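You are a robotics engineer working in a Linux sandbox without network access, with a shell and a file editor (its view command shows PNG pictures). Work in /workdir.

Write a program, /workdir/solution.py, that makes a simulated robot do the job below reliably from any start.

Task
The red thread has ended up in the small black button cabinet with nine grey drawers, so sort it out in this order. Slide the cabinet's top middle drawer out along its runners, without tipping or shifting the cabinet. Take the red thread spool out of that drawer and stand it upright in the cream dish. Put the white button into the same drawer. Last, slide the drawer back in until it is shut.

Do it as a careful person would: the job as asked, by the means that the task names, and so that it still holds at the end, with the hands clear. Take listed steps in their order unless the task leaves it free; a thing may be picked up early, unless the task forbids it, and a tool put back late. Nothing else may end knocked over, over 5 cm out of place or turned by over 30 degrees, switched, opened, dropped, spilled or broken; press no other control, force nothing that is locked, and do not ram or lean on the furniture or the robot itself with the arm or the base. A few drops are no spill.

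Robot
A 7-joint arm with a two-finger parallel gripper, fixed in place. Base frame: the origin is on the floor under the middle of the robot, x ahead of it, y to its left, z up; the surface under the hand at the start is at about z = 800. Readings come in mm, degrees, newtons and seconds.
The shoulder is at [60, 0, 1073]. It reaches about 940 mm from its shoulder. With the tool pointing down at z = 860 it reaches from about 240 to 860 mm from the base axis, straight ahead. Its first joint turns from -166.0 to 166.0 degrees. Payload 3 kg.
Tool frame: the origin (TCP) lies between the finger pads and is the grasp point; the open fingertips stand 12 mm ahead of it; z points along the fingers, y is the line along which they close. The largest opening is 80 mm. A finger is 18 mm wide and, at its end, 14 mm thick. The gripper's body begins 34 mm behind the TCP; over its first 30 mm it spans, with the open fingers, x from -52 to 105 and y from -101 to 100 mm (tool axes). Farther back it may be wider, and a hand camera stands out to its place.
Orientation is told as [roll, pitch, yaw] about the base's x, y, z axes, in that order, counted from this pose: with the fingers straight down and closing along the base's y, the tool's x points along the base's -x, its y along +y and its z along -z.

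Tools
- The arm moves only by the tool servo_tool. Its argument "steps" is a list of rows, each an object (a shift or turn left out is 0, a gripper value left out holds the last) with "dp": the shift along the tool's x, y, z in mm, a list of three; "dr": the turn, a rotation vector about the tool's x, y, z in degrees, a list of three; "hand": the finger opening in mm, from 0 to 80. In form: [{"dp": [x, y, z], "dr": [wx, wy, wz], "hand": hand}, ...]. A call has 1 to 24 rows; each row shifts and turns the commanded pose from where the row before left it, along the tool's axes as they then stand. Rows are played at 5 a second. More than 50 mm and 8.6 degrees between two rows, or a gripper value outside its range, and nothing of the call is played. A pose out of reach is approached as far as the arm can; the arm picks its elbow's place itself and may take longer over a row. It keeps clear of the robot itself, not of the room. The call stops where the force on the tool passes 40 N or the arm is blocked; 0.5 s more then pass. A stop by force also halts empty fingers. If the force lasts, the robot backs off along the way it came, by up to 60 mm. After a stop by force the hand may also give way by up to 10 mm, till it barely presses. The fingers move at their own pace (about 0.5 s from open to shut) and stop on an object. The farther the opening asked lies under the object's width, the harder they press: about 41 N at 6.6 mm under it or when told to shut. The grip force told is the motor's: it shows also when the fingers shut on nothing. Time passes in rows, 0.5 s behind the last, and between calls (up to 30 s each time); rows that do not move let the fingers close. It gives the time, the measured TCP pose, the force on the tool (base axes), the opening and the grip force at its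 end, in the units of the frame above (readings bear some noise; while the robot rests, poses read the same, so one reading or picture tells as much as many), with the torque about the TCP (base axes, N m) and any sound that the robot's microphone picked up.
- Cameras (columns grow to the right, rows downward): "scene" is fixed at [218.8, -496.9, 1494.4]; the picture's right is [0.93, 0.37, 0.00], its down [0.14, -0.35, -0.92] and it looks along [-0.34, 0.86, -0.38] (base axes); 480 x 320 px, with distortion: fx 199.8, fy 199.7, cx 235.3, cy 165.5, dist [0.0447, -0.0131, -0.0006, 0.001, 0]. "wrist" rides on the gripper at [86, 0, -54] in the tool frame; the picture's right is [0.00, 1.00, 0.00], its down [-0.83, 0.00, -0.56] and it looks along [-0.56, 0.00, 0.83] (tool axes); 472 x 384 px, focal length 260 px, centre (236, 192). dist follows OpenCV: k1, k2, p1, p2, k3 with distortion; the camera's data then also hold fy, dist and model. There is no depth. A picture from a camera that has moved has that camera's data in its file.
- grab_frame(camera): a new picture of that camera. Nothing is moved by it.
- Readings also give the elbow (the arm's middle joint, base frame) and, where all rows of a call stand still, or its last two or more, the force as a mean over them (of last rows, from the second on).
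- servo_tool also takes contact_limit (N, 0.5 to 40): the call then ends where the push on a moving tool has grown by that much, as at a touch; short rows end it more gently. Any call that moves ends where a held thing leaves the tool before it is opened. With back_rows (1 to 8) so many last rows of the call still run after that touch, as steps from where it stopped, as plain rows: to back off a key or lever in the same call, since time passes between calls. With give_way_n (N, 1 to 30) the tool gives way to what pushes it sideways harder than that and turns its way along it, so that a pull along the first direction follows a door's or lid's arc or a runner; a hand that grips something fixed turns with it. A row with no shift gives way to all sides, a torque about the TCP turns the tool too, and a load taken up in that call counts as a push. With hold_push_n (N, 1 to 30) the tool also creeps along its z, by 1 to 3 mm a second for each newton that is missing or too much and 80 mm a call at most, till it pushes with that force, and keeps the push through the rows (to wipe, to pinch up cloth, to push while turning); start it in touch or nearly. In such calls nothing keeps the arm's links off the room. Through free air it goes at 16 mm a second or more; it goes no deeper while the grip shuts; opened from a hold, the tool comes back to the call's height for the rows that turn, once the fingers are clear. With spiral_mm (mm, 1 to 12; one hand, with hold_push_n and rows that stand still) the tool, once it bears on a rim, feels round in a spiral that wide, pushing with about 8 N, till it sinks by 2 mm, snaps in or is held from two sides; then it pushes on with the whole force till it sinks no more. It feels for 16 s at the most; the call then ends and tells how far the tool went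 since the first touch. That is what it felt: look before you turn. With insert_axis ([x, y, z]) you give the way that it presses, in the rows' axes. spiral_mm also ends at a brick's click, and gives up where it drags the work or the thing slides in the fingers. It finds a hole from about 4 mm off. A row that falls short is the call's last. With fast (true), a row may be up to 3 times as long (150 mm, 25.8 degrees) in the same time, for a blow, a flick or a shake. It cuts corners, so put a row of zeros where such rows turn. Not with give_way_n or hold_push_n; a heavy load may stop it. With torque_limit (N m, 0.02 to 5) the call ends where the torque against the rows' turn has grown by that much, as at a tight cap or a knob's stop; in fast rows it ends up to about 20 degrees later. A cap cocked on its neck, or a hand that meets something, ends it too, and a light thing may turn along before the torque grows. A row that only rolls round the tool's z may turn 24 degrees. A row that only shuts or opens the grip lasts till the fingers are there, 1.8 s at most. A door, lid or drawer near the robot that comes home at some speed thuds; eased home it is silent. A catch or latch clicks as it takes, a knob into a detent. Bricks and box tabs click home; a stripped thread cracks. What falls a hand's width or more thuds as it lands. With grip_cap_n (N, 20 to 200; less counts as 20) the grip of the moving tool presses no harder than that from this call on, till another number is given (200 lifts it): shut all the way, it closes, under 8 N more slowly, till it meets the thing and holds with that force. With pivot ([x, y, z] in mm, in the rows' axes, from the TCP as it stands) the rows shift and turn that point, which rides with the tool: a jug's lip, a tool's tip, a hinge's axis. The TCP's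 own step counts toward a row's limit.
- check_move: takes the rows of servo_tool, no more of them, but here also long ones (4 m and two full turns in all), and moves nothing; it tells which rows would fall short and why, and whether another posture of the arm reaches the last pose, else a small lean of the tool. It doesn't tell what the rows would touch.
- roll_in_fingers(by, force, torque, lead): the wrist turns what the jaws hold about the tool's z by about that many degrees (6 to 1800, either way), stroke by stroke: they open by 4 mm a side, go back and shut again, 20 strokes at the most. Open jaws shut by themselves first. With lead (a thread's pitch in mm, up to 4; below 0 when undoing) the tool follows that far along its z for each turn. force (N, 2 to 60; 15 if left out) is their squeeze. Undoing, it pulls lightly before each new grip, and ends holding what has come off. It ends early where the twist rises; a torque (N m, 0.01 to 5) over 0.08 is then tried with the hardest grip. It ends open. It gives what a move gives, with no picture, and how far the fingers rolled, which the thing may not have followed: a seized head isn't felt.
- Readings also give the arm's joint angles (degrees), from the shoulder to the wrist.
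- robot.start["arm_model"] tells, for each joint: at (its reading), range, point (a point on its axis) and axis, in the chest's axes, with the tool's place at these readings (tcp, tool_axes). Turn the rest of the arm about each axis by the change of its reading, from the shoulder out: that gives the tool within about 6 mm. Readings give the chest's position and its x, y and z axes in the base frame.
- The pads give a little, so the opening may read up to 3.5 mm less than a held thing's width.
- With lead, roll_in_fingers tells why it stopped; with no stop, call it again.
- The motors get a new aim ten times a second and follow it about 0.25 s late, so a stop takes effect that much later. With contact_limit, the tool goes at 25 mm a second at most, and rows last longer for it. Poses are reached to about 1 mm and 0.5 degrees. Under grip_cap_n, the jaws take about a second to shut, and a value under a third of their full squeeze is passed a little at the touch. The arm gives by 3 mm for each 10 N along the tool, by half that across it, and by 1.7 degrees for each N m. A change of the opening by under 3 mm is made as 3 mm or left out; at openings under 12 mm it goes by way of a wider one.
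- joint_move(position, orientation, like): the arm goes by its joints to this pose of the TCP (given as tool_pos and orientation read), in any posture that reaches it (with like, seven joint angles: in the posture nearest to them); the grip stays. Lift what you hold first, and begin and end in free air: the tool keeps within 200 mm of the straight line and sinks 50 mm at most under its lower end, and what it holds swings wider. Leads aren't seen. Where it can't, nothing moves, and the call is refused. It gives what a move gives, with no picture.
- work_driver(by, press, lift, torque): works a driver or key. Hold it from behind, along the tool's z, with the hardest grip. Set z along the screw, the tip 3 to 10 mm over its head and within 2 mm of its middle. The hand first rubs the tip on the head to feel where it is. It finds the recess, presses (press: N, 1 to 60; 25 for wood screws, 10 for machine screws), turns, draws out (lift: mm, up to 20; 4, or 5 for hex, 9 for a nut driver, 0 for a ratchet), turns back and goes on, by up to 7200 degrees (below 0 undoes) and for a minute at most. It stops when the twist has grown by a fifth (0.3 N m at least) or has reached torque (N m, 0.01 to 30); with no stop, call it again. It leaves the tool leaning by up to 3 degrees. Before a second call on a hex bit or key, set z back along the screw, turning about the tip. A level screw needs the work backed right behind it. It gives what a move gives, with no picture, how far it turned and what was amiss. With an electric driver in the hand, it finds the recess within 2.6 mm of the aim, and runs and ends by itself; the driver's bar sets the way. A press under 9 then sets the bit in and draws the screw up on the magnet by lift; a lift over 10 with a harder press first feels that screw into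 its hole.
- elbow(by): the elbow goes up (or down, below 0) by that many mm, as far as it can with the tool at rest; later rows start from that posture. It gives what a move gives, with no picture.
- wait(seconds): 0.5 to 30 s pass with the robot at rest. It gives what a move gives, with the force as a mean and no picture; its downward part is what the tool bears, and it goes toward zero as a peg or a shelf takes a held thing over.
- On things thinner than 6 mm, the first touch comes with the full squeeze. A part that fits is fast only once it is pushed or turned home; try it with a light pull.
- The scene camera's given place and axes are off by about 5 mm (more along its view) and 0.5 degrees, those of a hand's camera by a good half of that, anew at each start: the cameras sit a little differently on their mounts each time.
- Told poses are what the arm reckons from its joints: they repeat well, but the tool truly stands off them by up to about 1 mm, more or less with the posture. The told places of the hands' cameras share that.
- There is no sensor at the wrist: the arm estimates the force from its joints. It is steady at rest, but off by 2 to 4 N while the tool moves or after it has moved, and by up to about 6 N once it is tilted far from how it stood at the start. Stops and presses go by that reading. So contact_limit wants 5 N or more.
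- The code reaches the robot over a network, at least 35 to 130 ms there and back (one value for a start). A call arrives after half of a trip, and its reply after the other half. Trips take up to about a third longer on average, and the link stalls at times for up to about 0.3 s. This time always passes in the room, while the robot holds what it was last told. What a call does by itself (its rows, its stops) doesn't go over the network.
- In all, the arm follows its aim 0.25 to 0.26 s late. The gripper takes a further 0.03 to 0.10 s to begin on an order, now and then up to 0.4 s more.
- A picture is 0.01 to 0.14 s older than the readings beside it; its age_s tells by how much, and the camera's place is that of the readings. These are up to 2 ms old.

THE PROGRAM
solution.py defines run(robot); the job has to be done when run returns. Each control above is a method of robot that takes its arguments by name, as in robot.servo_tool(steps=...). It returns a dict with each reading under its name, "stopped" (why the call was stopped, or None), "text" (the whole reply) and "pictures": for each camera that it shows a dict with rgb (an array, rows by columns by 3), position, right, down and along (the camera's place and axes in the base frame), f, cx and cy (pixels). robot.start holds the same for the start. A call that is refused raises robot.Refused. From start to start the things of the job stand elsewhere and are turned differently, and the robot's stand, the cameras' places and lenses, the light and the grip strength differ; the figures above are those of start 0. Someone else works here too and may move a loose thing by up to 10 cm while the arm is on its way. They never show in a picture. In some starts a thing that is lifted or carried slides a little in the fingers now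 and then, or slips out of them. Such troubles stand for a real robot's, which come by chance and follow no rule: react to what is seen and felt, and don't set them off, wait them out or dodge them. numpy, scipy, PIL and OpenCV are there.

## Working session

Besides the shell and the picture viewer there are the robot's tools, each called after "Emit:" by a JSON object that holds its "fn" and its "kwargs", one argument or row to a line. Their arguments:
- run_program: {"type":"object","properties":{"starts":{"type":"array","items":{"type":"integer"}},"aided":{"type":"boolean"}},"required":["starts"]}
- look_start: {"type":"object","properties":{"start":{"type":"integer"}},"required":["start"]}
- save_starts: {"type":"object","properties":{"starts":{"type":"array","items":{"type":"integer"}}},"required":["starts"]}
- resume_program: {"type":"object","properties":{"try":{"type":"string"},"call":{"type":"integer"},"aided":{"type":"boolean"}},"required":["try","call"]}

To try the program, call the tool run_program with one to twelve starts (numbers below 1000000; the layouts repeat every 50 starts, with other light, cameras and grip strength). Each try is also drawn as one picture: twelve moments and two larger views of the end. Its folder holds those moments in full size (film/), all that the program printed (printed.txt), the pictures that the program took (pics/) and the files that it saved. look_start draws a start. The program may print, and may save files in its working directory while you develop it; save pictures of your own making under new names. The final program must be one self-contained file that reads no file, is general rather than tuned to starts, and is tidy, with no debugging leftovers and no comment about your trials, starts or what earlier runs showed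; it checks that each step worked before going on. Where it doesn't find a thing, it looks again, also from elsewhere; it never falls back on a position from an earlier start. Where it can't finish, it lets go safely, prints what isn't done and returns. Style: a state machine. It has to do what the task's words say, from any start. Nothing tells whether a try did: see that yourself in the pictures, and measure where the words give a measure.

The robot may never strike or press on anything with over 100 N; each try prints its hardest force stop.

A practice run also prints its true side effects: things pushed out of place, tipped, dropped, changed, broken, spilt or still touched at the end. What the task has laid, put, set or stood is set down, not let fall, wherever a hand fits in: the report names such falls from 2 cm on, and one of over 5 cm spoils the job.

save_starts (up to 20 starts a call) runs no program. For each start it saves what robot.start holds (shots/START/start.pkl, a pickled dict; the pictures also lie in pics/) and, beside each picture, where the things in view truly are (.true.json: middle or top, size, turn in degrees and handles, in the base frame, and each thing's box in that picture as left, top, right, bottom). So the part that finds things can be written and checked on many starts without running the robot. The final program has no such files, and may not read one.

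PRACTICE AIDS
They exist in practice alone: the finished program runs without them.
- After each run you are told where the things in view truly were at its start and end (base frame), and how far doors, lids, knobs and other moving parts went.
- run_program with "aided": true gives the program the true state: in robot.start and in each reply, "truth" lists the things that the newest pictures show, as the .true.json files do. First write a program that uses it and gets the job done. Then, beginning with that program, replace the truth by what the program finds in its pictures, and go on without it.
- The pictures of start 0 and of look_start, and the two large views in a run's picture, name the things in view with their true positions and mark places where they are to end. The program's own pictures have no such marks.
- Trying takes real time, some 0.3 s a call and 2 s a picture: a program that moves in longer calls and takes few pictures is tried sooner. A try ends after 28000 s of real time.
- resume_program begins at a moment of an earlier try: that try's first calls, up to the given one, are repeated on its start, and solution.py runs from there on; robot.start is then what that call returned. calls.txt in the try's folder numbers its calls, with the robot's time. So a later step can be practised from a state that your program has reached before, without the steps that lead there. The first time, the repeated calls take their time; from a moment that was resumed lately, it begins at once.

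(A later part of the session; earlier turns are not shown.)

```bash
cd /workdir; cat dev/src/f_job.py
```

```text
# ---------------------------------------------------------------- the job

# Where the hand looks from: its place in the cabinet's axes, its heading from straight on, its tilt.
OVERVIEW, DRAWER_VIEW = ((0, -185, 350), 0, -8), ((0, -45, 310), 0, 0)
VIEWPOINTS = (OVERVIEW, DRAWER_VIEW, ((-110, -190, 300), -25, -5), ((130, -190, 300), 20, -5), ((0, -20, 370), 0, 10))
SHUT, AJAR, OPEN = 1.5, 44.0, 110.0
DEEPEST = 199.7  # the lowest that the tool gets in the drawer, with the hand's body just over its walls
PAD_MIDDLE = vec(0, 0, 3.5)


class Trouble(Exception):
    """A step has not worked."""


def require(condition, trouble):
    if not condition:
        raise Trouble(trouble)


def stands(spool):
    return spool is not None and spool.axis[2] > 0.9


def standing_hold(spool):
    """The hold at which a spool, given in tool axes, stands upright."""
    return Hold(np.degrees(np.arctan2(-spool.axis[0], -spool.axis[2])), spool.centre)


def lying_grips(spool, tilts=(30, -45), reach=(SPOOL_HEIGHT - FLANGE) / 2):
    """Poses that grip a lying spool this far from its middle; by default they lean out over a flange."""
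    poses = []
    for tilt, end in itertools.product(tilts, (spool.axis, -spool.axis)):
        tool = aim(bearing(-end if tilt > 0 else end), tilt)
        poses.append(Pose(spool.centre + reach * end + 3 * EZ - tool @ PAD_MIDDLE, tool))
    return poses


def button_holds(sideways):
    """A leaning hand takes the button with the pads' lowest corners."""
    tilts = (0, 15, 20, 24, 28, 31, -15, -30)
    return [Hold(tilt, vec(6.5 * np.sign(tilt), y, 10.3)) for tilt in tilts for y in sideways]


class Job:
    """A state machine: each state is a method that does one step and returns the next state."""

    def __init__(self, robot):
        self.arm, self.setbacks = Arm(robot), (Trouble, robot.Refused)
        self.scene = None
        self.held_spool = None     # the spool in tool axes, while it is held
        self.held_button = None    # the hold on the button, while it is held
        self.spool_astray = False  # whether the spool may be outside the drawer
        self.button_inside = False
        self.visits, self.troubles = Counter(), Counter()

    def run(self):
        state = self.find_cabinet
        while state is not None:
            self.visits[state] += 1
            if self.visits[state] > (50 if state in (self.survey, self.choose_step) else 8):
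                print("Stopping, as the steps do not lead on.")
                state = self.give_up
            try:
                state = state()
            except self.setbacks as why:
                state = self.after_trouble(str(why))

    def after_trouble(self, trouble):
        """The next state after a step that did not work: a new look at things, unless this keeps happening."""
        self.troubles[trouble] += 1
        if self.troubles[trouble] > 3:
            print(f"Stopping, as {trouble}.")
            return self.give_up
        return self.survey if self.scene else self.find_cabinet

    # ---- what is known

    @property
    def cabinet(self):
        return self.scene.cabinet

    def drawer_is_out(self):
        return self.scene.drawer > AJAR + 10

    def spool_in_drawer(self):
        if self.scene.spool is None:
            return False
        x, _, z = self.cabinet.local(self.scene.spool.centre)
        return abs(x) < FRONT_HALF_WIDTH and DRAWER_FLOOR < z < DRAWER_RIM

    def spool_in_dish(self):
        spool, dish = self.scene.spool, self.scene.dish
        return stands(spool) and dish is not None and np.linalg.norm(spool.centre - UPRIGHT - dish) < DISH_FLAT - 6

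    def load(self):
        if self.held_spool is not None:
            return spool_outline(self.held_spool)
        return NOTHING if self.held_button is None else self.held_button.point + skin((-11, -11, -5), (11, 11, 5))

    def holds_something(self):
        """Feels whether the load is still between the fingers, and forgets it if not."""
        if not 10 < self.arm.opening < 32:
            self.held_spool = self.held_button = None
        return self.held_spool is not None or self.held_button is not None

    # ---- looking

    def look(self):
        """A new view, and whether it shows the cabinet, whose place is then brought up to date."""
        view = self.arm.look()
        if self.holds_something():
            view = view.without(view.tcp + self.load() @ view.tool.T)
        cabinet, share = fit_cabinet(view, self.cabinet, self.scene.drawer, (8, 8, 4, 3), (6, 4, 2))
        if share > 0.65:
            self.scene.cabinet = cabinet
        return view, share > 0.65

    def on_surface(self, view):
        return view.without(*map(self.cabinet.corners, self.scene.furniture()))

    def see_dish(self, view, around, reach):
        rise = vec(0, 0, DISH_HEIGHT - 2 - DISH_FLOOR)
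        around = vec(*around[:2], self.cabinet.foot[2] + DISH_FLOOR)
        rim = find_disc(self.on_surface(view), around + rise, reach, DISH_RADIUS, 5, 0.15)
        return None if rim is None else rim - rise

    def see_button(self, view, around, reach):
        scene = self.scene
        others = [] if scene.spool is None else [spool_outline(scene.spool)]
        others += [] if scene.dish is None else [scene.dish + DISH_OUTLINE]
        around = vec(*around[:2], self.cabinet.foot[2] + BUTTON_HEIGHT / 2)
        button = find_disc(self.on_surface(view).without(*others), around, reach, BUTTON_RADIUS, 3.5, 0.3)
        return button if button is not None and scene.is_over_top(button) else None

    def see_button_inside(self, view):
        middle = self.cabinet.world((0, -self.scene.drawer / 2, DRAWER_FLOOR + BUTTON_HEIGHT / 2))
        return find_disc(view, middle, 58, BUTTON_RADIUS, 1.5, 0.1) is not None

    def see_spool(self, view):
        """Looks for the spool in the drawer, in the dish, on the surface and on the cabinet, in turn."""
        scene, world, spools = self.scene, self.cabinet.world, []
        if self.drawer_is_out():
            spools = find_spools(view, Floor(world((0, -scene.drawer / 2, DRAWER_FLOOR)), 55))
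        if self.spool_astray:
            low = self.on_surface(view)
            if scene.dish is not None:
                spools = spools or find_spools(low, Floor(scene.dish, DISH_RADIUS - 10))
            spools = spools or [spool for spool in find_spools(low, Floor(world((0, -140, 0)), 340))
                                if scene.is_over_top(spool.centre)]
            spools = spools or find_spools(view, Floor(world((0, CABINET_DEPTH / 2, CABINET_HEIGHT)), CABINET_HALF))
        return spools[0] if spools else None

    def see_spool_in_drawer(self):
        """The standing spool's place in the cabinet's axes, from where the hand is."""
        self.scene.spool = self.see_spool(self.look()[0])
        require(self.spool_in_drawer() and stands(self.scene.spool), "the spool does not stand in the drawer")
        return self.cabinet.local(self.scene.spool.centre)

    def see_missing_things(self, view, over_drawer):
        """Looks in a view for the loose things whose places are wanted. Gives the names of those still missing."""
        scene, middle = self.scene, self.cabinet.world((0, -140, 0))
        wants_spool = self.held_spool is None and (self.spool_astray or self.drawer_is_out())
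        if scene.dish is None:
            scene.dish = self.see_dish(view, middle, 260)
        if scene.spool is None and wants_spool:
            scene.spool = self.see_spool(view)
        if scene.button is None and self.held_button is None:
            scene.button = self.see_button(view, middle, 290)
            if over_drawer and self.drawer_is_out() and self.visits[self.pick_button]:
                self.button_inside = self.see_button_inside(view)
        wanted = {"dish": True, "spool": wants_spool, "button": self.held_button is None and not self.button_inside}
        return [name for name in wanted if wanted[name] and getattr(scene, name) is None]

    # ---- planning

    def planner(self, opening, load=None, **changes):
        return Planner(self.arm, replace(self.scene, **changes), opening, self.load() if load is None else load)

    def viewpoint(self, point, heading, tilt):
        return Pose(self.cabinet.world(point), aim(self.cabinet.facing + heading, tilt))

    def free_spots(self, near):
        """Bare spots of the surface, away from its edge and from all things, the nearest first."""
        spots = self.scene.spots[self.scene.spots[:, 3] > 38, :3]
        if self.scene.dish is not None:
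            spots = spots[np.linalg.norm(spots - self.scene.dish, axis=1) > DISH_RADIUS + 35]
        return spots[np.argsort(np.linalg.norm(spots - near, axis=1))]

    def dish_landing(self, held, needs):
        middle, facing = self.scene.dish + UPRIGHT, self.cabinet.facing
        places = [middle] + [middle + turn("z", facing + angle) @ (10, 0, 0) for angle in (180, 135, 225, 90, 270)]
        planner = self.planner(40, spool_outline(held), spool=None)
        return planner.landing(planner.poses([standing_hold(held)], places), needs)

    def button_landing(self, needs=NEEDS, **changes):
        """The opening, the pose and the way for taking the button, if need be off the fingers' middle; or None."""
        for opening, sideways in ((34, (0,)), (60, (-13, 13)), (80, (-24, 24))):
            planner = self.planner(opening, NOTHING, button=None, **changes)
            landing = planner.landing(planner.poses(button_holds(sideways), [self.scene.button]), needs)
            if landing:
                return opening, *landing
        return None

    def button_stays_in_reach(self):
        """Whether the hand will get at the button with the drawer out and the spool in the dish."""
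        return bool(self.button_landing(NEEDS[:1], drawer=OPEN + 2, spool=Spool(self.scene.dish + UPRIGHT, EZ)))

    # ---- moving

    def follow(self, way, opening=None):
        """Goes along the way; the fingers close at its start or open at its end."""
        widens = opening is not None and opening > self.arm.opening + 2
        for pose in way:
            require(self.arm.go(*pose, opening=None if widens else opening), "the arm was stopped on its way")
        if widens:
            self.arm.grip(opening)

    def travel(self, goal, opening):
        """Goes to a pose in the open, if need be by way of a new posture. An empty hand takes this opening."""
        opening = None if self.holds_something() else opening
        planner = self.planner(max(opening or 0, self.arm.opening))
        way = planner.best_way(goal)
        if way is None:
            self.rise(planner)
            self.arm.swing(self.viewpoint(*OVERVIEW))
            way = planner.best_way(goal)
        require(way, "the hand found no way")
        self.follow(way, opening)

    def rise(self, planner):
        """Brings the hand up into the open; where it is hemmed in, it first feels its way back along the fingers."""
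        for _ in range(3):
            x, y, z = self.cabinet.local(self.arm.pose.point)
            above = Pose(self.cabinet.world((x, y, max(z, FREE_HEIGHT))), self.arm.pose.tool)
            way = next(planner.clear_ways(above, NEEDS[-1]), None)
            if way:
                for pose in way:
                    self.arm.go(*pose, step=20)
                break
            self.arm.feel(backed(self.arm.pose, 30).point)
        require(self.cabinet.local(self.arm.pose.point)[2] > DRAWER_FLOOR, "the hand found no way up")

    def close_in(self, pose, slack):
        """Feels its way in from the stand-off, and goes out again if it is stopped more than this short."""
        self.follow([backed(pose, 24 + slack)])
        if not self.arm.feel(pose.point) and np.linalg.norm(self.arm.actual.point - pose.point) > slack:
            self.arm.go(*backed(pose, STAND_OFF), step=20)
            raise Trouble("the fingers met something on their way in")

    def touch_down(self, pose):
        """Goes in from the stand-off and creeps down till it touches. Gives how far over the pose that was."""
        self.follow([backed(pose._replace(point=pose.point + 8 * EZ), 25)])
        for height, step in ((8, 10), (4, 2), (-13, 0.7)):
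            if not self.arm.feel(pose.point + height * EZ, step):
                return self.arm.actual.point[2] - pose.point[2]
        self.back_out()
        raise Trouble("no surface was felt")

    def back_out(self):
        self.arm.shift(6 * EZ)
        self.arm.go(*backed(self.arm.pose, STAND_OFF - 5), step=20)

    def let_go(self, opening):
        self.arm.grip(opening)
        self.held_spool = self.held_button = None
        self.arm.go(*backed(self.arm.pose, STAND_OFF), step=20)

    def grip_handle(self):
        def pose():
            point = (0, -self.scene.drawer - 16, ROWS[2] + HANDLE_RISE)
            return Pose(self.cabinet.world(point), aim(self.cabinet.facing, 35))

        self.travel(backed(pose(), STAND_OFF), 68)
        require(self.look()[1], "the cabinet was not seen in its place")
        self.close_in(pose(), 4)
        if not 50 < self.arm.grip(0) < 60:
            self.let_go(68)
            raise Trouble("the fingers missed the handle")

    def push_drawer(self, to):
        """Eases the drawer in by its handle, bearing down on it so that the light cabinet stays put."""
        self.grip_handle()
        inward, way = self.cabinet.axes[:, 1], self.scene.drawer - to
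        self.arm.shift(-2 * EZ)
        if self.arm.shift(max(way - 7, 0) * inward - 3.5 * EZ, step=4.5):
            self.arm.shift(min(way, 7) * inward, step=0.35)
        self.scene.drawer = max(to, 0)
        self.let_go(68)

    def grip_spool(self, pose, way, opening, axis):
        """Goes along the way, sees that the spool is still there and lifts it; the axis is to point up later."""
        spool = self.scene.spool
        self.follow(way, opening)
        view = self.arm.look()
        require(SpoolPatch(view, redness(view), spool.centre).agreement(spool) > 0.5, "the spool has moved")
        self.close_in(pose, 11)
        if not 12 < self.arm.grip(0) < 30:
            self.let_go(opening)
            raise Trouble("the spool was not gripped")
        point, tool = self.arm.actual
        self.held_spool, self.scene.spool = Spool((spool.centre - point) @ tool, axis @ tool), None
        self.back_out()
        require(self.holds_something(), "the spool slipped out")

    def release_spool(self):
        point, tool = self.arm.actual
        self.scene.spool = Spool(point + tool @ self.held_spool.centre, tool @ self.held_spool.axis)
        self.let_go(40)

    # ---- states

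    def find_cabinet(self):
        outward = np.clip(bearing(self.arm.actual.point), -60, 60)
        for azimuth, heading in ((outward, 25), (outward, 70), (outward, -25), (60, 30), (0, 0), (-60, -30)):
            point = turn("z", azimuth) @ vec(430, 0, SURFACE_GUESS + 490)
            self.arm.swing(Pose(point, aim(azimuth + heading, 0)))
            found = search_cabinet(self.arm.look())
            if found:
                self.scene = Scene(*found)
                return self.survey
        raise Trouble("the cabinet was not found")

    def survey(self):
        """Finds all things anew, from further viewpoints while one is missing."""
        scene, drawer = self.scene, None
        for viewpoint in VIEWPOINTS:
            self.travel(self.viewpoint(*viewpoint), 80)
            if viewpoint is OVERVIEW and abs(self.arm.joints[2]) > 45:
                self.arm.swing(self.arm.pose)
            view, sees_cabinet = self.look()
            if viewpoint is OVERVIEW:
                if not sees_cabinet:
                    return self.find_cabinet
                scene.dish = scene.button = scene.spool = None
                scene.outline, scene.spots, baskets = map_surface(view, self.cabinet)
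                scene.baskets = baskets or scene.baskets
            measured = measure_drawer(view, self.cabinet) if drawer is None or viewpoint is DRAWER_VIEW else None
            if measured is not None:
                drawer = scene.drawer = measured
            missing = ["drawer"] * (drawer is None) + self.see_missing_things(view, viewpoint is DRAWER_VIEW)
            if not missing:
                return self.choose_step
        self.spool_astray |= "spool" in missing
        raise Trouble(f"the {missing[0]} was not found")

    def choose_step(self):
        scene, is_open = self.scene, self.scene.drawer > OPEN - 12
        if self.held_spool is not None:
            return self.stand_spool
        if self.held_button is not None:
            return self.put_button if self.spool_in_dish() and is_open else self.park_button
        if scene.spool is not None and not self.spool_in_drawer() and not self.spool_in_dish():
            return self.pick_spool if stands(scene.spool) else self.pick_lying_spool
        if self.spool_in_dish() and self.button_inside:
            return self.shut_drawer if scene.drawer > SHUT else self.finish
        if not is_open:
            if not self.button_inside and self.visits[self.park_button] < 3 and not self.button_stays_in_reach():
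                return self.pick_button
            return self.pull_drawer if scene.drawer < AJAR - 8 else self.spread_drawer
        if self.spool_in_dish():
            return self.pick_button
        return self.take_spool if abs(self.cabinet.local(scene.spool.centre)[0]) < 6 else self.centre_spool

    def pull_drawer(self):
        """Draws the drawer ajar by its handle, bearing down on it so that the light cabinet stays put."""
        self.grip_handle()
        self.arm.shift(-4 * EZ)
        self.arm.shift((self.scene.drawer - AJAR) * self.cabinet.axes[:, 1], step=9)
        before, self.scene.drawer = self.cabinet.foot, AJAR
        self.let_go(68)
        require(self.look()[1] and np.linalg.norm(self.cabinet.foot - before) < 5, "the cabinet came along")
        return self.spread_drawer

    def spread_drawer(self):
        """Opens the fingers between the cabinet's face and the drawer's front, which can't tip or drag the cabinet."""
        world, tool = self.cabinet.world, aim(self.cabinet.facing - 90, 0)
        middle = max((DRAWER_WALL - self.scene.drawer) / 2, -21)
        self.travel(Pose(world((0, middle, 275)), tool), 0)
        require(self.arm.feel(world((0, middle, 236))), "the fingers did not get into the drawer")
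        openings = np.linspace(0, OPEN - 34, 21)
        self.arm.play([Pose(world((0, -16.5 - opening / 2, 236)), tool) for opening in openings], openings)
        self.scene.drawer = self.arm.opening + 34
        self.let_go(max(self.arm.opening - 8, 0))
        return self.survey

    def centre_spool(self):
        """Slides the spool to the drawer's middle under the fingertips, as no finger fits between it and a wall."""
        self.travel(self.viewpoint(*DRAWER_VIEW), 80)
        spool, drawer = self.see_spool_in_drawer(), self.scene.drawer
        way = (vec(0, -drawer / 2, 0) - spool) * (1, 1, 0)
        x, y, _ = np.clip(spool - 4 * unit(way), (-19.5, 15.5 - drawer, 0), (19.5, -13, 0))
        pose = Pose(self.cabinet.world((x, y, DRAWER_FLOOR + SPOOL_HEIGHT + 12)), aim(self.cabinet.facing, 0))
        self.travel(backed(pose, STAND_OFF), 0)
        on_top = abs(self.touch_down(pose)) < 4
        if on_top:
            self.arm.shift(-2 * EZ, step=0.7)
            self.arm.shift(self.cabinet.axes @ way, step=2)
            self.scene.spool = Spool(self.cabinet.world(spool + way), EZ)
        self.back_out()
        require(on_top, "the fingertips missed the spool")
        return self.take_spool

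    def take_spool(self):
        """Takes the spool out of the drawer from straight above, by its waist."""
        y = np.clip(self.cabinet.local(self.scene.spool.centre)[1], 50 - self.scene.drawer, -40)
        self.travel(self.viewpoint((0, y, 265), 0, 0), 36)
        x, y, _ = self.see_spool_in_drawer()
        if abs(x) > 3 or y > -36:
            return self.centre_spool
        world, tool, x = self.cabinet.world, aim(self.cabinet.facing, 0), np.clip(x, -1, 1)
        self.follow([Pose(world((x, y, 240)), tool)])
        if self.arm.feel(world((x, y, 219))):
            self.arm.grip(31)
            self.arm.feel(world((x, y, DEEPEST)), step=4)
        if self.cabinet.local(self.arm.actual.point)[2] < DEEPEST + 10 and 12 < self.arm.grip(0) < 30:
            self.held_spool = Spool((self.scene.spool.centre - self.arm.actual.point) @ tool * (1, 0, 1), -EZ)
            self.scene.spool, self.spool_astray = None, True
        self.arm.go(world((x, y, 290)), step=15)
        require(self.holds_something(), "the spool did not come out of the drawer")
        return self.stand_spool

    def stand_spool(self):
        """Stands the held spool in the dish; where this grip doesn't allow that, it is put down for a new one."""
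        tilt = abs(standing_hold(self.held_spool).tilt)
        landing = tilt < 70 and self.dish_landing(self.held_spool, NEEDS if 8 < tilt < 40 else NEEDS[:2])
        if not landing:
            return self.park_spool
        pose, way = landing
        self.follow(way)
        dish = self.see_dish(self.look()[0], self.scene.dish, 130)
        require(self.held_spool is not None, "the spool slipped out")
        require(dish is not None and np.linalg.norm(dish - self.scene.dish) < 7, "the dish has moved")
        missed = "the spool did not meet the floor of the dish"
        if not -4 < self.touch_down(pose) < 6 and self.troubles[missed] < 2:
            self.back_out()
            raise Trouble(missed)
        require(self.holds_something(), "the spool slipped out")
        self.release_spool()
        return self.survey

    def park_spool(self):
        """Stands the held spool on a bare spot, or lays it there if the hand can't lean so far."""
        planner, hold = self.planner(40), standing_hold(self.held_spool)
        spots = self.free_spots(self.cabinet.world((0, -205, 0)))
        landing = abs(hold.tilt) < 70 and planner.landing(planner.poses([hold], spots + UPRIGHT))
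        if not landing and abs(hold.tilt) > 40:
            poses = planner.poses([hold._replace(tilt=hold.tilt - 90 * np.sign(hold.tilt))], spots + SPOOL_RADIUS * EZ)
            along_face = [pose for pose in poses if abs(pose.tool[:, 1] @ self.cabinet.axes[:, 1]) > 0.99]
            landing = planner.landing(along_face) or planner.landing(poses)
        require(landing, "there is no place to put the spool down")
        self.follow(landing[1])
        self.touch_down(landing[0])
        require(self.holds_something(), "the spool slipped out")
        self.release_spool()
        if abs(hold.tilt) > 8:
            return self.survey
        self.scene.spool = self.see_spool(self.arm.look())
        require(stands(self.scene.spool), "the spool does not stand where it was put")
        return self.pick_spool

    def pick_spool(self):
        """Takes the standing spool with the hand leaning as much as the way into the dish needs."""
        planner = self.planner(44, spool=None)
        for need, tilt in itertools.product(NEEDS, (0, 15, 25, 35)):
            up = EZ @ aim(0, tilt)
            held = Spool(PAD_MIDDLE - 1.5 * up, up)
            if self.dish_landing(held, [need]):
                landing = planner.landing(planner.poses([standing_hold(held)], [self.scene.spool.centre]))
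                if landing:
                    self.grip_spool(*landing, 44, EZ)
                    return self.stand_spool
        return self.make_room

    def pick_lying_spool(self):
        """Takes a fallen spool so that a quarter turn stands it up, or else by its waist, to lay it elsewhere."""
        spool, planner = self.scene.spool, self.planner(37, spool=None)
        landing = planner.landing(lying_grips(spool)) or planner.landing(lying_grips(spool, (0, 15, -15), 0.1))
        if landing is None:
            return self.make_room
        pose, way = landing
        self.grip_spool(pose, way, 37, spool.axis * np.sign((pose.point - spool.centre) @ spool.axis))
        return self.stand_spool

    def make_room(self):
        """Eases the drawer part way back where it bars the way to a thing below it."""
        require(self.drawer_is_out(), "the hand does not fit in where it is needed")
        self.push_drawer(AJAR)
        return self.survey

    def pick_button(self):
        landing = self.button_landing()
        if landing is None:
            return self.make_room
        button, (opening, pose, way) = self.scene.button, landing
        self.follow(way, opening)
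        seen = self.see_button(self.look()[0], button, 20)
        require(seen is not None and np.linalg.norm(seen - button) < 7, "the button has moved")
        self.touch_down(pose._replace(point=pose.point + seen - button))
        self.arm.shift(0.5 * EZ)
        if not 17 < self.arm.grip(0) < 24:
            self.let_go(opening)
            raise Trouble("the button was not gripped")
        tilt = np.degrees(np.arctan2(-pose.tool[2, 0], -pose.tool[2, 2]))
        self.held_button, self.scene.button = Hold(tilt, (button - pose.point) @ pose.tool * (1, 0, 1)), None
        self.back_out()
        require(self.holds_something(), "the button slipped out")
        return self.choose_step

    def park_button(self):
        """Puts the button on a bare spot that the open drawer will leave in reach."""
        planner, later = self.planner(34), self.planner(34, NOTHING, drawer=OPEN + 2)
        spots = [spot + BUTTON_HEIGHT / 2 * EZ for spot in self.free_spots(self.arm.pose.point)
                 if later.room(Pose(spot + 12 * EZ, aim(self.cabinet.facing, 0)), landing=True) > NEEDS[0] + 2]
        landing = planner.landing(planner.poses([self.held_button], spots))
        require(landing, "there is no place to put the button down")
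        self.follow(landing[1])
        self.touch_down(landing[0])
        self.let_go(34)
        return self.survey

    def put_button(self):
        """Lets the button go as deep in the drawer as the hand reaches."""
        world, y = self.cabinet.world, 46 - self.scene.drawer
        self.travel(self.viewpoint((0, y, 275), 0, 0), None)
        self.follow([self.viewpoint((0, y, 225), 0, 0)])
        if self.arm.feel(world((0, y, DEEPEST + 4))):
            self.arm.feel(world((0, y, DEEPEST - 4)), step=2)
        self.let_go(27)
        return self.survey

    def shut_drawer(self):
        self.push_drawer(-1.5)
        return self.survey

    def finish(self):
        print("Done: the spool stands in the dish, the white button is in the drawer, and the drawer is shut.")

    def give_up(self):
        """Puts down what is held, withdraws the hand and tells what is left to do."""
        if self.scene is None:
            print("Not done: the whole job.")
            return
        with suppress(*self.setbacks):
            if self.holds_something():
                put_down = self.park_spool if self.held_button is None else self.park_button
                put_down()
        with suppress(*self.setbacks):
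            self.travel(self.viewpoint(*OVERVIEW), 80)
        steps = (("standing the spool in the dish", self.spool_in_dish()),
                 ("putting the white button into the drawer", self.button_inside),
                 ("shutting the drawer", self.scene.drawer <= SHUT))
        print("Not done, or not seen to be done: " + ", ".join(step for step, done in steps if not done) + ".")


def run(robot):
    Job(robot).run()
```

```bash
cd /workdir; cat dev/src/a_base.py dev/src/d_arm.py; ls runs | tail -15; ls runs/025_start146
```

```text
"""Opens the top middle drawer, stands the red spool in the dish, puts the white button in and shuts the drawer.

All things are found with the hand camera. The job is a state machine (class Job): after each step it surveys
the scene and chooses the next step by what it sees, so a step that went wrong is simply met again.
"""
import copy
import itertools
from collections import Counter, namedtuple
from contextlib import suppress
from dataclasses import dataclass, field, replace

import cv2
import numpy as np
from scipy.optimize import least_squares, minimize
from scipy.spatial.transform import Rotation

EX, EY, EZ = np.eye(3)
FINGERS_DOWN = np.diag([-1.0, 1.0, -1.0])

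# Sizes of the things, in mm. Cabinet axes: x to the right, y into it, z up, from the foot of its face.
CABINET_HALF, CABINET_DEPTH, CABINET_HEIGHT = 150.0, 160.0, 240.0
COLUMNS, ROWS = (-98.7, 0.0, 98.7), (39.9, 118.6, 197.3)
FRONT_HALF_WIDTH, FRONT_HALF_HEIGHT, FRONT_SET_BACK = 45.5, 35.5, 1.4
HANDLE_HALF, HANDLE_OUT, HANDLE_RISE = 28.0, 26.0, 5.7
DRAWER_WALL, DRAWER_FLOOR, DRAWER_RIM, DRAWER_TRAVEL = 2.2, 166.7, 232.8, 115.0
DISH_RADIUS, DISH_HEIGHT, DISH_FLOOR, DISH_FLAT = 55.0, 26.0, 6.5, 31.0
SPOOL_RADIUS, SPOOL_HEIGHT, THREAD_RADIUS, FLANGE = 14.0, 43.0, 12.3, 5.7
BUTTON_RADIUS, BUTTON_HEIGHT = 10.75, 4.0
BASKET_HEIGHT, BASKET_FLARE = 135.0, 22.0
SURFACE_GUESS = 800.0

TOUCH = 5.0          # the push that counts as a touch, in N
NEEDS = (12, 7, 3)   # the gaps that the hand tries to keep, in turn
FOREARM_GAP = 20.0   # the gap that the forearm keeps
STAND_OFF = 60.0     # from this far back along the fingers it closes in on a thing
FREE_HEIGHT = 330.0  # this high over the surface, hand and load clear all things

NOTHING = np.zeros((0, 3))
UPRIGHT = SPOOL_HEIGHT / 2 * EZ

Pose = namedtuple("Pose", "point tool")
Hold = namedtuple("Hold", "tilt point")
Spool = namedtuple("Spool", "centre axis")
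Floor = namedtuple("Floor", "middle reach")


def vec(*values):
    return np.array(values, float)


def unit(v):
    return v / np.maximum(np.linalg.norm(v, axis=-1, keepdims=True), 1e-9)


def turn(axis, degrees):
    return Rotation.from_euler(axis, degrees, degrees=True).as_matrix()


def aim(heading, tilt):
    """Tool axes with the camera facing along the heading and the fingers leaning that way by tilt."""
    return turn("z", heading) @ turn("y", -tilt) @ FINGERS_DOWN


def bearing(v):
    return np.degrees(np.arctan2(v[1], v[0]))


def backed(pose, by):
    return Pose(pose.point - by * pose.tool[:, 2], pose.tool)


def grid(*axes):
    return np.stack(np.meshgrid(*axes, indexing="ij"), -1).reshape(-1, len(axes))


def drawer_box(out):
    return (-FRONT_HALF_WIDTH, -out, ROWS[2] - FRONT_HALF_HEIGHT), (FRONT_HALF_WIDTH, 0, DRAWER_RIM)


class Cabinet:
    """The cabinet's place; converts between its axes and the base frame."""

    def __init__(self, x, y, z, yaw):
        self.place = vec(x, y, z, yaw)
        self.foot = vec(x, y, z)
        self.axes = turn("z", yaw)
        self.facing = 90.0 + yaw

    def world(self, points):
        return np.asarray(points, float) @ self.axes.T + self.foot

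    def local(self, points):
        return (np.asarray(points, float) - self.foot) @ self.axes

    def corners(self, box):
        return self.world(grid(*zip(*box)))


# ---------------------------------------------------------------- the arm

def twist(start, end):
    return Rotation.from_matrix(start.T @ end).as_rotvec(degrees=True)


def between(start, end, step, swing):
    """Poses from start (left out) to end, at most step mm and swing degrees apart."""
    shift, spin = end.point - start.point, twist(start.tool, end.tool)
    count = int(np.ceil(max(np.linalg.norm(shift) / step, np.linalg.norm(spin) / swing, 1e-6)))
    return [Pose(start.point + share * shift, start.tool @ Rotation.from_rotvec(share * spin, degrees=True).as_matrix())
            for share in np.arange(1, count + 1) / count]


class Linkage:
    """The arm's joints, to foresee the postures that a move leads through."""

    def __init__(self, start):
        model, chest, axes = start["arm_model"], vec(*start["chest position"]), np.array(start["chest axes"])
        self.at, self.range = vec(*model["at"]), np.array(model["range"]) + (4, -4)
        self.range[3, 1], self.range[4] = 165, (-120, 120)  # the elbow stays off the body, the wrist doesn't flip
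        self.points, self.axes = chest + model["point"] @ axes, unit(model["axis"] @ axes)
        self.pose = Pose(chest + model["tcp"] @ axes, (model["tool_axes"] @ axes).T)

    def frames(self, joints):
        """A point and the axis of each joint, and the tool's pose."""
        spin, shift, points, axes = np.eye(3), np.zeros(3), [], []
        turns = Rotation.from_rotvec(self.axes * (joints - self.at)[:, None], degrees=True).as_matrix()
        for point, axis, joint in zip(self.points, self.axes, turns):
            points.append(spin @ point + shift)
            axes.append(spin @ axis)
            spin, shift = spin @ joint, shift + spin @ (point - joint @ point)
        return np.array(points), np.array(axes), Pose(spin @ self.pose.point + shift, spin @ self.pose.tool)

    def step(self, joints, goal):
        """The nearest joints that give a pose close by, or None where the arm would not get there."""
        for _ in range(4):
            points, axes, pose = self.frames(joints)
            spin = np.radians(pose.tool @ twist(pose.tool, goal.tool))
            miss = np.concatenate([(goal.point - pose.point) / 300, spin])
            if np.linalg.norm(miss) < 0.003:
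                return joints if np.all((joints > self.range[:, 0]) & (joints < self.range[:, 1])) else None
            rates = np.hstack([np.cross(axes, pose.point - points) / 300, axes])
            joints = joints + np.degrees(rates @ np.linalg.solve(rates.T @ rates + 1e-3 * np.eye(6), miss))
        return None

    def forearm(self, joints):
        """Balls that cover the forearm and the wrist joints: their middles and radii."""
        points, axes, _ = self.frames(joints)
        aside, back, radii = vec((0, 45, 82, 90, 90, 0, 0), (0, 0, 0, 60, 120, 220, 300), (52, 56, 56, 38, 38, 62, 62))
        return points[5] + np.outer(aside, axes[5]) - np.outer(back, axes[4]), radii


class Arm:
    """Keeps the commanded pose and the newest readings, and turns poses into rows."""

    def __init__(self, robot):
        self.robot, self.linkage = robot, Linkage(robot.start)
        self.mount_errors, self.touched = [], False
        self.note(robot.start)
        self.pose = self.actual
        self.look()

    def note(self, reply):
        self.actual = Pose(vec(*reply["tool_pos"]), turn("xyz", reply["orientation"]) @ FINGERS_DOWN)
        self.joints, self.opening = vec(*reply["joint angles"]), reply["opening"]

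    def play(self, poses, openings, **limits):
        """Plays one row for each pose. False if the robot stopped or fell short on the way."""
        for first in range(0, len(poses), 24):
            rows = []
            for pose, opening in list(zip(poses, openings))[first:first + 24]:
                rows.append({"dp": ((pose.point - self.pose.point) @ self.pose.tool).tolist(),
                             "dr": twist(self.pose.tool, pose.tool).tolist()})
                if opening is not None:
                    rows[-1]["hand"] = float(opening)
                self.pose = pose
            reply = self.robot.servo_tool(steps=rows, **limits)
            self.note(reply)
            self.touched = "force" in (reply["stopped"] or "")
            if reply["stopped"] or "out of reach" in reply["text"]:
                self.pose = self.actual
                return False
        return True

    def go(self, point, tool=None, opening=None, step=45.0, **limits):
        poses = between(self.pose, Pose(point, self.pose.tool if tool is None else tool), step, 8.0)
        return self.play(poses, [opening] * len(poses), **limits)

    def shift(self, by, **options):
        return self.go(self.pose.point + by, **options)

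    def feel(self, point, step=10.0):
        """Moves slowly to the point. False if something is touched first; a stop counts once a creep repeats it."""
        for _ in range(4):
            if self.go(point, step=step, contact_limit=TOUCH):
                return True
            rest = point - self.pose.point
            creep = unit(rest) * min(np.linalg.norm(rest), 4)
            if not self.touched or not self.shift(creep, step=0.7, contact_limit=TOUCH):
                break
        return False

    def grip(self, opening):
        self.play([self.pose], [opening])
        return self.opening

    def swing(self, pose):
        """Goes through free air to the pose, in the plain posture with the elbow up."""
        angles = Rotation.from_matrix(pose.tool @ FINGERS_DOWN).as_euler("xyz", degrees=True)
        azimuth = bearing(pose.point - self.linkage.points[0])
        like = [azimuth, -25, 0, 120, 0, 90, (azimuth - angles[2] + 225) % 360 - 225]
        self.note(self.robot.joint_move(position=pose.point.tolist(), orientation=angles.tolist(), like=like))
        self.pose = self.actual

    def look(self):
        """A new view. The first ones with open fingers also tell how the camera sits on its mount."""
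        picture = self.robot.grab_frame(camera="wrist")["pictures"]["wrist"]
        if self.opening > 60 and len(self.mount_errors) < 7:
            error = find_mount_error(View(picture, *self.actual, self.opening, np.zeros(3)))
            self.mount_errors += [] if error is None else [error]
        return View(picture, *self.actual, self.opening, np.median(self.mount_errors or [np.zeros(3)], 0))


024_start38
024_start46
024_start47
025_start133
025_start134
025_start136
025_start139
025_start140
025_start141
025_start146
025_start147
025_start148
025_start149
025_start150
025_start152
calls.txt
film
film.png
log.txt
pics
printed.txt
rec.pkl
solution.py
```

```bash
cd /workdir; cat runs/025_start146/printed.txt | tail -20; tail -32 runs/025_start146/log.txt | cut -c1-260
```

```text
Done: the spool stands in the dish, the white button is in the drawer, and the drawer is shut.
  #96 servo 127.7 [301.0, 340.9, 1130.8] [0, 0, 61] F [-1.6, -1.1, -0.5] op 20.4 q [42, -26, 11, 135, 5, 70, -10] 
  #97 servo 130.0 [232.5, 533.9, 1076.2] [0, 0, 90] F [-0.5, -2.4, -1.0] op 20.4 q [50, 2, 22, 115, -1, 62, -18] 
  #98 servo 130.9 [232.5, 533.6, 1025.9] [0, 0, 90] F [-1.8, -0.7, 1.5] op 20.4 q [50, 5, 23, 120, -2, 56, -17] 
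  #99 servo 133.1 [232.8, 533.5, 1005.0] [0, 0, 90] F [-0.4, -1.5, 1.2] op 20.4 q [50, 7, 23, 121, -3, 53, -16] 
  #100 servo 135.0 [232.4, 533.9, 998.8] [0, 0, 90] F [-0.2, -1.0, 2.2] op 20.4 q [50, 7, 23, 121, -3, 52, -16] stopped in row 4: the force on the tool changed by as much as was asked; the commanded pos
  #101 servo 136.3 [232.6, 534.3, 998.8] [0, 0, 90] F [-0.7, -2.5, 5.9] op 20.4 q [50, 7, 23, 121, -4, 52, -16] 
  #102 servo 137.1 [232.6, 534.3, 998.8] [0, 0, 90] F [-0.8, -2.2, 5.8] op 20.4 q [50, 7, 23, 121, -4, 52, -16] 
  #103 servo 138.8 [232.5, 534.2, 998.8] [0, 0, 90] F [-0.5, -1.5, 1.5] op 27.4 q [50, 7, 23, 121, -4, 52, -16] 
  #104 servo 139.9 [232.2, 533.8, 1057.4] [0, 0, 90] F [0.3, -2.7, -1.4] op 27.4 q [49, 3, 23, 117, -1, 60, -17] 
STATE survey
  #105 servo 141.3 [234.2, 418.0, 1151.7] [0, 8, 91] F [1.2, -1.2, -1.5] op 27.4 q [47, -16, 20, 121, 2, 81, -26] 
  #106 servo 142.5 [234.4, 418.0, 1151.8] [0, 8, 91] F [0.5, -1.7, 0.1] op 79.9 q [47, -15, 20, 121, 2, 81, -26] 
  #107 picture 
  #108 servo 144.2 [232.3, 558.9, 1109.6] [0, 1, 91] F [-0.1, -2.2, 0.4] op 79.9 q [49, 6, 25, 106, -3, 69, -16] 
  #109 picture 
  SEEN cab [232.8, 600.0, 799.4, 0.7] d 112.43 dish [184.7, 371.8, 806.5] [-50.7, -227.7, 7.1] button None None spool [185.5, 373.4, 828.0] [0.0, 0.0, 1.0] baskets [[[185.0, -182.0, -22.0], [372.0, 180.0, 135.0]]]
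STATE shut_drawer
  #110 servo 146.0 [234.8, 437.1, 1052.5] [0, -35, 91] F [-3.3, -3.4, 1.4] op 67.9 q [60, -22, 10, 154, 48, 20, -62] 
  #111 picture 
  #112 servo 146.8 [237.3, 455.2, 1028.7] [0, -34, 91] F [-1.9, -4.7, 2.1] op 67.9 q [62, -15, 10, 151, 52, 17, -66] 
  #113 servo 148.5 [236.8, 471.0, 1004.8] [0, -34, 91] F [-2.7, -3.2, 1.5] op 67.9 q [64, -9, 9, 149, 58, 13, -71] 
  #114 servo 149.9 [236.9, 471.0, 1005.0] [0, -34, 91] F [-2.1, -2.9, 1.2] op 55.0 q [64, -9, 9, 149, 58, 13, -71] 
  #115 servo 150.7 [236.9, 471.0, 1005.0] [0, -34, 91] F [-2.6, -3.1, 4.2] op 55.0 q [64, -9, 9, 149, 58, 13, -71] 
  #116 servo 156.1 [235.1, 578.8, 1004.5] [0, -35, 91] F [-1.9, -6.5, 10.5] op 55.0 q [65, 6, 11, 132, 44, 11, -57] 
  #117 servo 160.6 [234.6, 585.7, 1004.7] [0, -35, 91] F [-2.6, -7.6, 9.2] op 55.0 q [65, 7, 11, 131, 43, 11, -55] 
  #118 servo 161.8 [234.5, 585.6, 1004.6] [0, -35, 91] F [-2.3, -5.1, 0.7] op 67.9 q [65, 7, 11, 131, 43, 11, -55] 
  #119 servo 163.2 [234.8, 551.6, 1048.5] [0, -34, 91] F [-1.7, -2.3, 0.1] op 67.9 q [64, -3, 10, 136, 38, 17, -51] 
STATE survey
  #120 servo 164.9 [238.0, 416.5, 1153.2] [0, 8, 91] F [0.5, 0.0, 0.0] op 67.9 q [55, -15, 12, 121, -1, 81, -24] 
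  #121 servo 165.9 [237.7, 416.2, 1153.0] [0, 8, 91] F [0.4, 0.0, 0.3] op 79.9 q [55, -15, 12, 121, -1, 81, -24] 
  #122 picture 
  SEEN cab [233.6, 605.8, 801.0, 0.8] d 0.14 dish [184.9, 371.6, 807.5] [-51.8, -233.6, 6.5] button None None spool [185.7, 373.2, 829.0] [0.0, 0.0, 1.0] baskets [[[183.0, -172.0, -22.0], [372.0, 177.0, 135.0]]]
```

View /workdir/runs/025_start146/film.png

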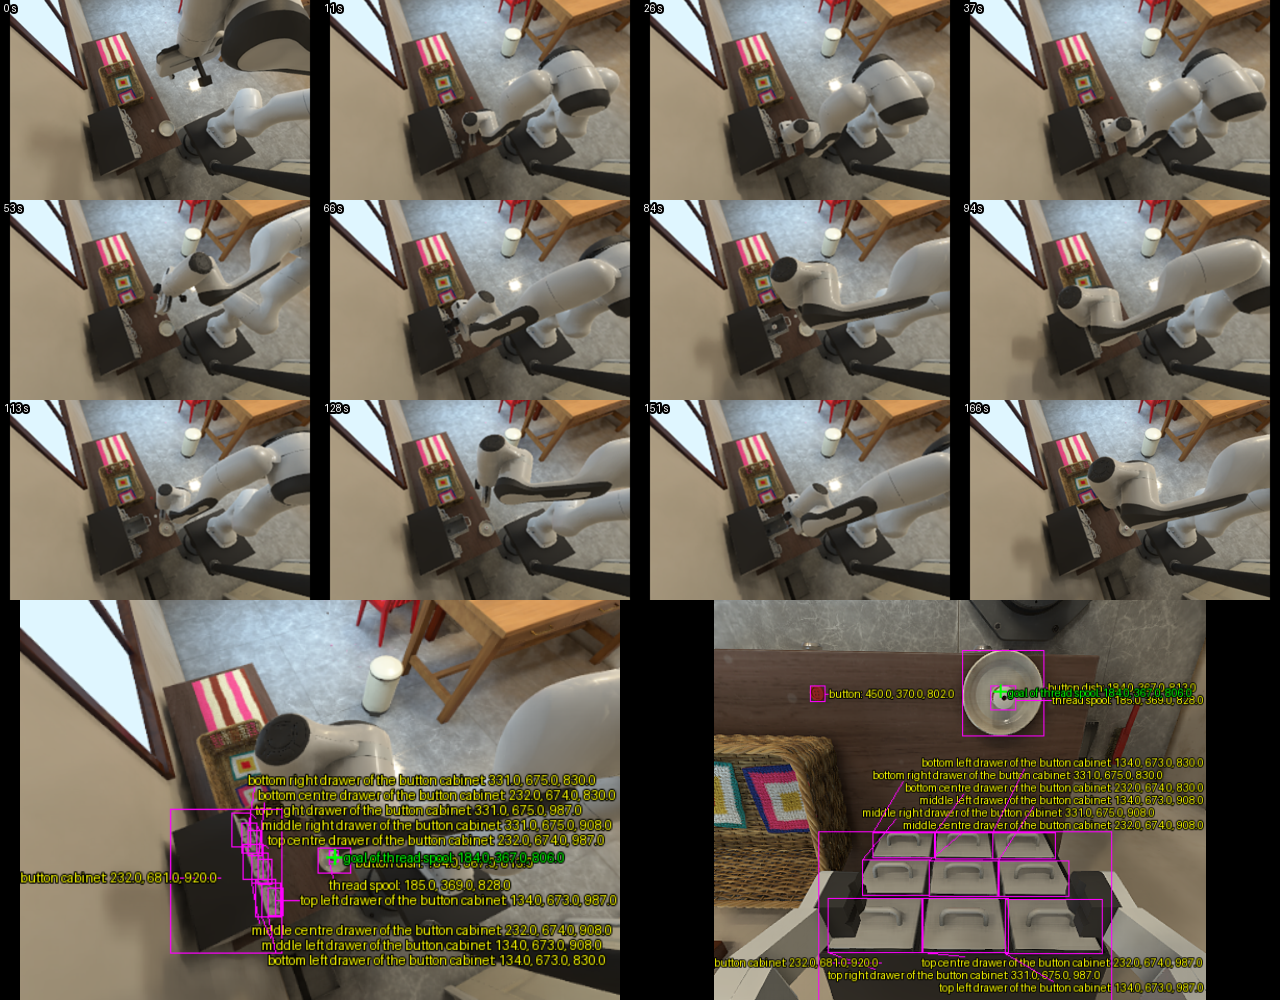

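```bash
cd /workdir; grep -n "SEEN\|STATE" runs/025_start146/log.txt | cut -c1-110; cat dev/hooks.py 2>/dev/null; cat dev/src/hooks.py; cat dev/b.sh
```

```text
2:STATE find_cabinet
5:STATE survey
8:  SEEN cab [230.1, 600.1, 800.9, 0.1] d 0.27 dish [184.6, 371.7, 807.4] [-45.9, -228.3, 6.5] button [211.2, 
9:STATE pick_button
22:STATE survey
26:  SEEN cab [230.2, 599.8, 800.8, 0.1] d 0.5 dish [184.7, 371.4, 807.3] [-45.9, -228.3, 6.5] button [167.2, 
27:STATE pick_button
39:STATE park_button
48:STATE survey
54:  SEEN cab [230.1, 599.7, 800.8, 0.1] d 0.48 dish [184.5, 371.3, 807.3] [-45.8, -228.4, 6.5] button [300.4,
55:STATE pull_drawer
66:STATE spread_drawer
72:STATE survey
76:  SEEN cab [232.1, 602.4, 800.6, 0.6] d 113.84 dish [184.9, 371.5, 807.1] [-49.5, -230.4, 6.5] button [300.
77:STATE take_spool
86:STATE stand_spool
97:STATE survey
101:  SEEN cab [232.1, 602.1, 801.0, 0.6] d 114.14 dish [184.7, 371.4, 807.5] [-50.1, -230.2, 6.5] button [300
102:STATE pick_button
115:STATE put_button
126:STATE survey
132:  SEEN cab [232.8, 600.0, 799.4, 0.7] d 112.43 dish [184.7, 371.8, 806.5] [-50.7, -227.7, 7.1] button None
133:STATE shut_drawer
144:STATE survey
148:  SEEN cab [233.6, 605.8, 801.0, 0.8] d 0.14 dish [184.9, 371.6, 807.5] [-51.8, -233.6, 6.5] button None N


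# ======== development hooks ========
import pickle as _pk, builtins as _bi, time as _tm
def dbg(*a):
    with open('log.txt','a') as f: _bi.print(*[np.round(x,1).tolist() if isinstance(x,np.ndarray) else (round(x,2) if isinstance(x,float) else x) for x in a],file=f)
def _truth(T):
    o=[]
    for t in T or []:
        n=t['name']
        if n=='button cabinet' and 'centre' in t: o.append(f"cab{t['centre']}y{t['yaw']}t{t['tilt']}")
        elif 'top centre' in n and 'now' in t: o.append(f"d={t['now']}")
        elif n=='thread spool' and 'centre' in t: o.append(f"spool{t['centre']}t{t['tilt']}")
        elif 'dish' in n and 'centre' in t: o.append(f"dish{t['centre']}")
        elif 'button' in n and 'centre' in t and 'cabinet' not in n: o.append(f"{n}{t['centre']}")
    return ' '.join(o).replace('.0,',',').replace('.0]',']')
class _Spy:
    def __init__(s,robot):
        s.r=robot; s.start=robot.start; s.Refused=robot.Refused; s.last=robot.start; s.rec=[]; s.n=0; s.state='start'
        s.keep('start',{},s.start)
    def keep(s,name,kw,rep):
        if 'tool_pos' in rep: s.last=rep
        d={k:s.last.get(k) for k in ('t','tool_pos','orientation','contact_force','torque','opening','joint angles','elbow')}
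        d.update(call=s.n,name=name,kw=kw,stopped=rep.get('stopped'),truth=rep.get('truth'),text=rep.get('text'),state=s.state)
        pics=rep.get('pictures') or {}
        if 'wrist' in pics: d['picture']=pics['wrist']
        if name=='start': d.update({k:rep.get(k) for k in ('arm_model','chest position','chest axes')})
        with open('rec.pkl','ab') as f: _pk.dump(d,f)
        if name not in('start','grab_frame'):
            txt=rep.get('text') or ''
            snd=[l[:80] for l in txt.split('\n') if 'sound' in l or 'heard' in l or 'out of reach' in l]
            dbg('  #%d'%s.n,name[:5],d['t'],d['tool_pos'],[round(a) for a in d['orientation']],'F',d['contact_force'],'op',d['opening'],'q',[round(a) for a in d['joint angles']],(d['stopped'] or '')[:90],*snd)
        elif name=='grab_frame':
            held=[]
            if 10<d['opening']<32:
                R=turn('xyz',d['orientation'])@FINGERS_DOWN
                for t in rep.get('truth') or []:
                    if 'centre' in t and np.linalg.norm(np.array(t['centre'])-d['tool_pos'])<40: held+=['HELD',t['name'],(np.array(t['centre'])-d['tool_pos'])@R,t.get('tilt')]
            dbg('  #%d'%s.n,'picture',_truth(rep.get('truth')),*held)
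    def __getattr__(s,name):
        def f(**kw):
            rep=getattr(s.r,name)(**kw); s.n+=1; s.keep(name,kw,rep); return rep
        return f
def _wrap(name):
    f=getattr(Job,name)
    def g(self,*a):
        self.arm.robot.state=name; t0=_tm.process_time()
        if name!='choose_step': dbg('STATE',name)
        try: r=f(self,*a)
        except Exception as e:
            dbg('TROUBLE',name,repr(e)); raise
        sc=self.scene
        if name in('survey',) and sc:
            L=lambda p: None if p is None else sc.cabinet.local(p)
            dbg('  SEEN cab',sc.cabinet.place,'d',float(sc.drawer),'dish',sc.dish,L(sc.dish),'button',sc.button,L(sc.button),'spool',*(sc.spool or [None]),'baskets',[np.round(b).tolist() for b in sc.baskets])
        if _tm.process_time()-t0>4: dbg('  cpu',name,_tm.process_time()-t0)
        return r
    g.__name__=name; setattr(Job,name,g)
for _n in 'find_cabinet survey choose_step pull_drawer spread_drawer centre_spool take_spool stand_spool park_spool pick_spool pick_lying_spool make_room pick_button park_button put_button shut_drawer give_up'.split():
    if hasattr(Job,_n): _wrap(_n)
_run=run
def run(robot):
    try: _run(_Spy(robot))
    except Exception:
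        import traceback; dbg(traceback.format_exc()); print('CRASH',traceback.format_exc()[-600:])
#!/bin/bash
cd /workdir/dev/src; cat [a-g]_*.py $1 > /workdir/solution.py; python3 -m py_compile /workdir/solution.py
```

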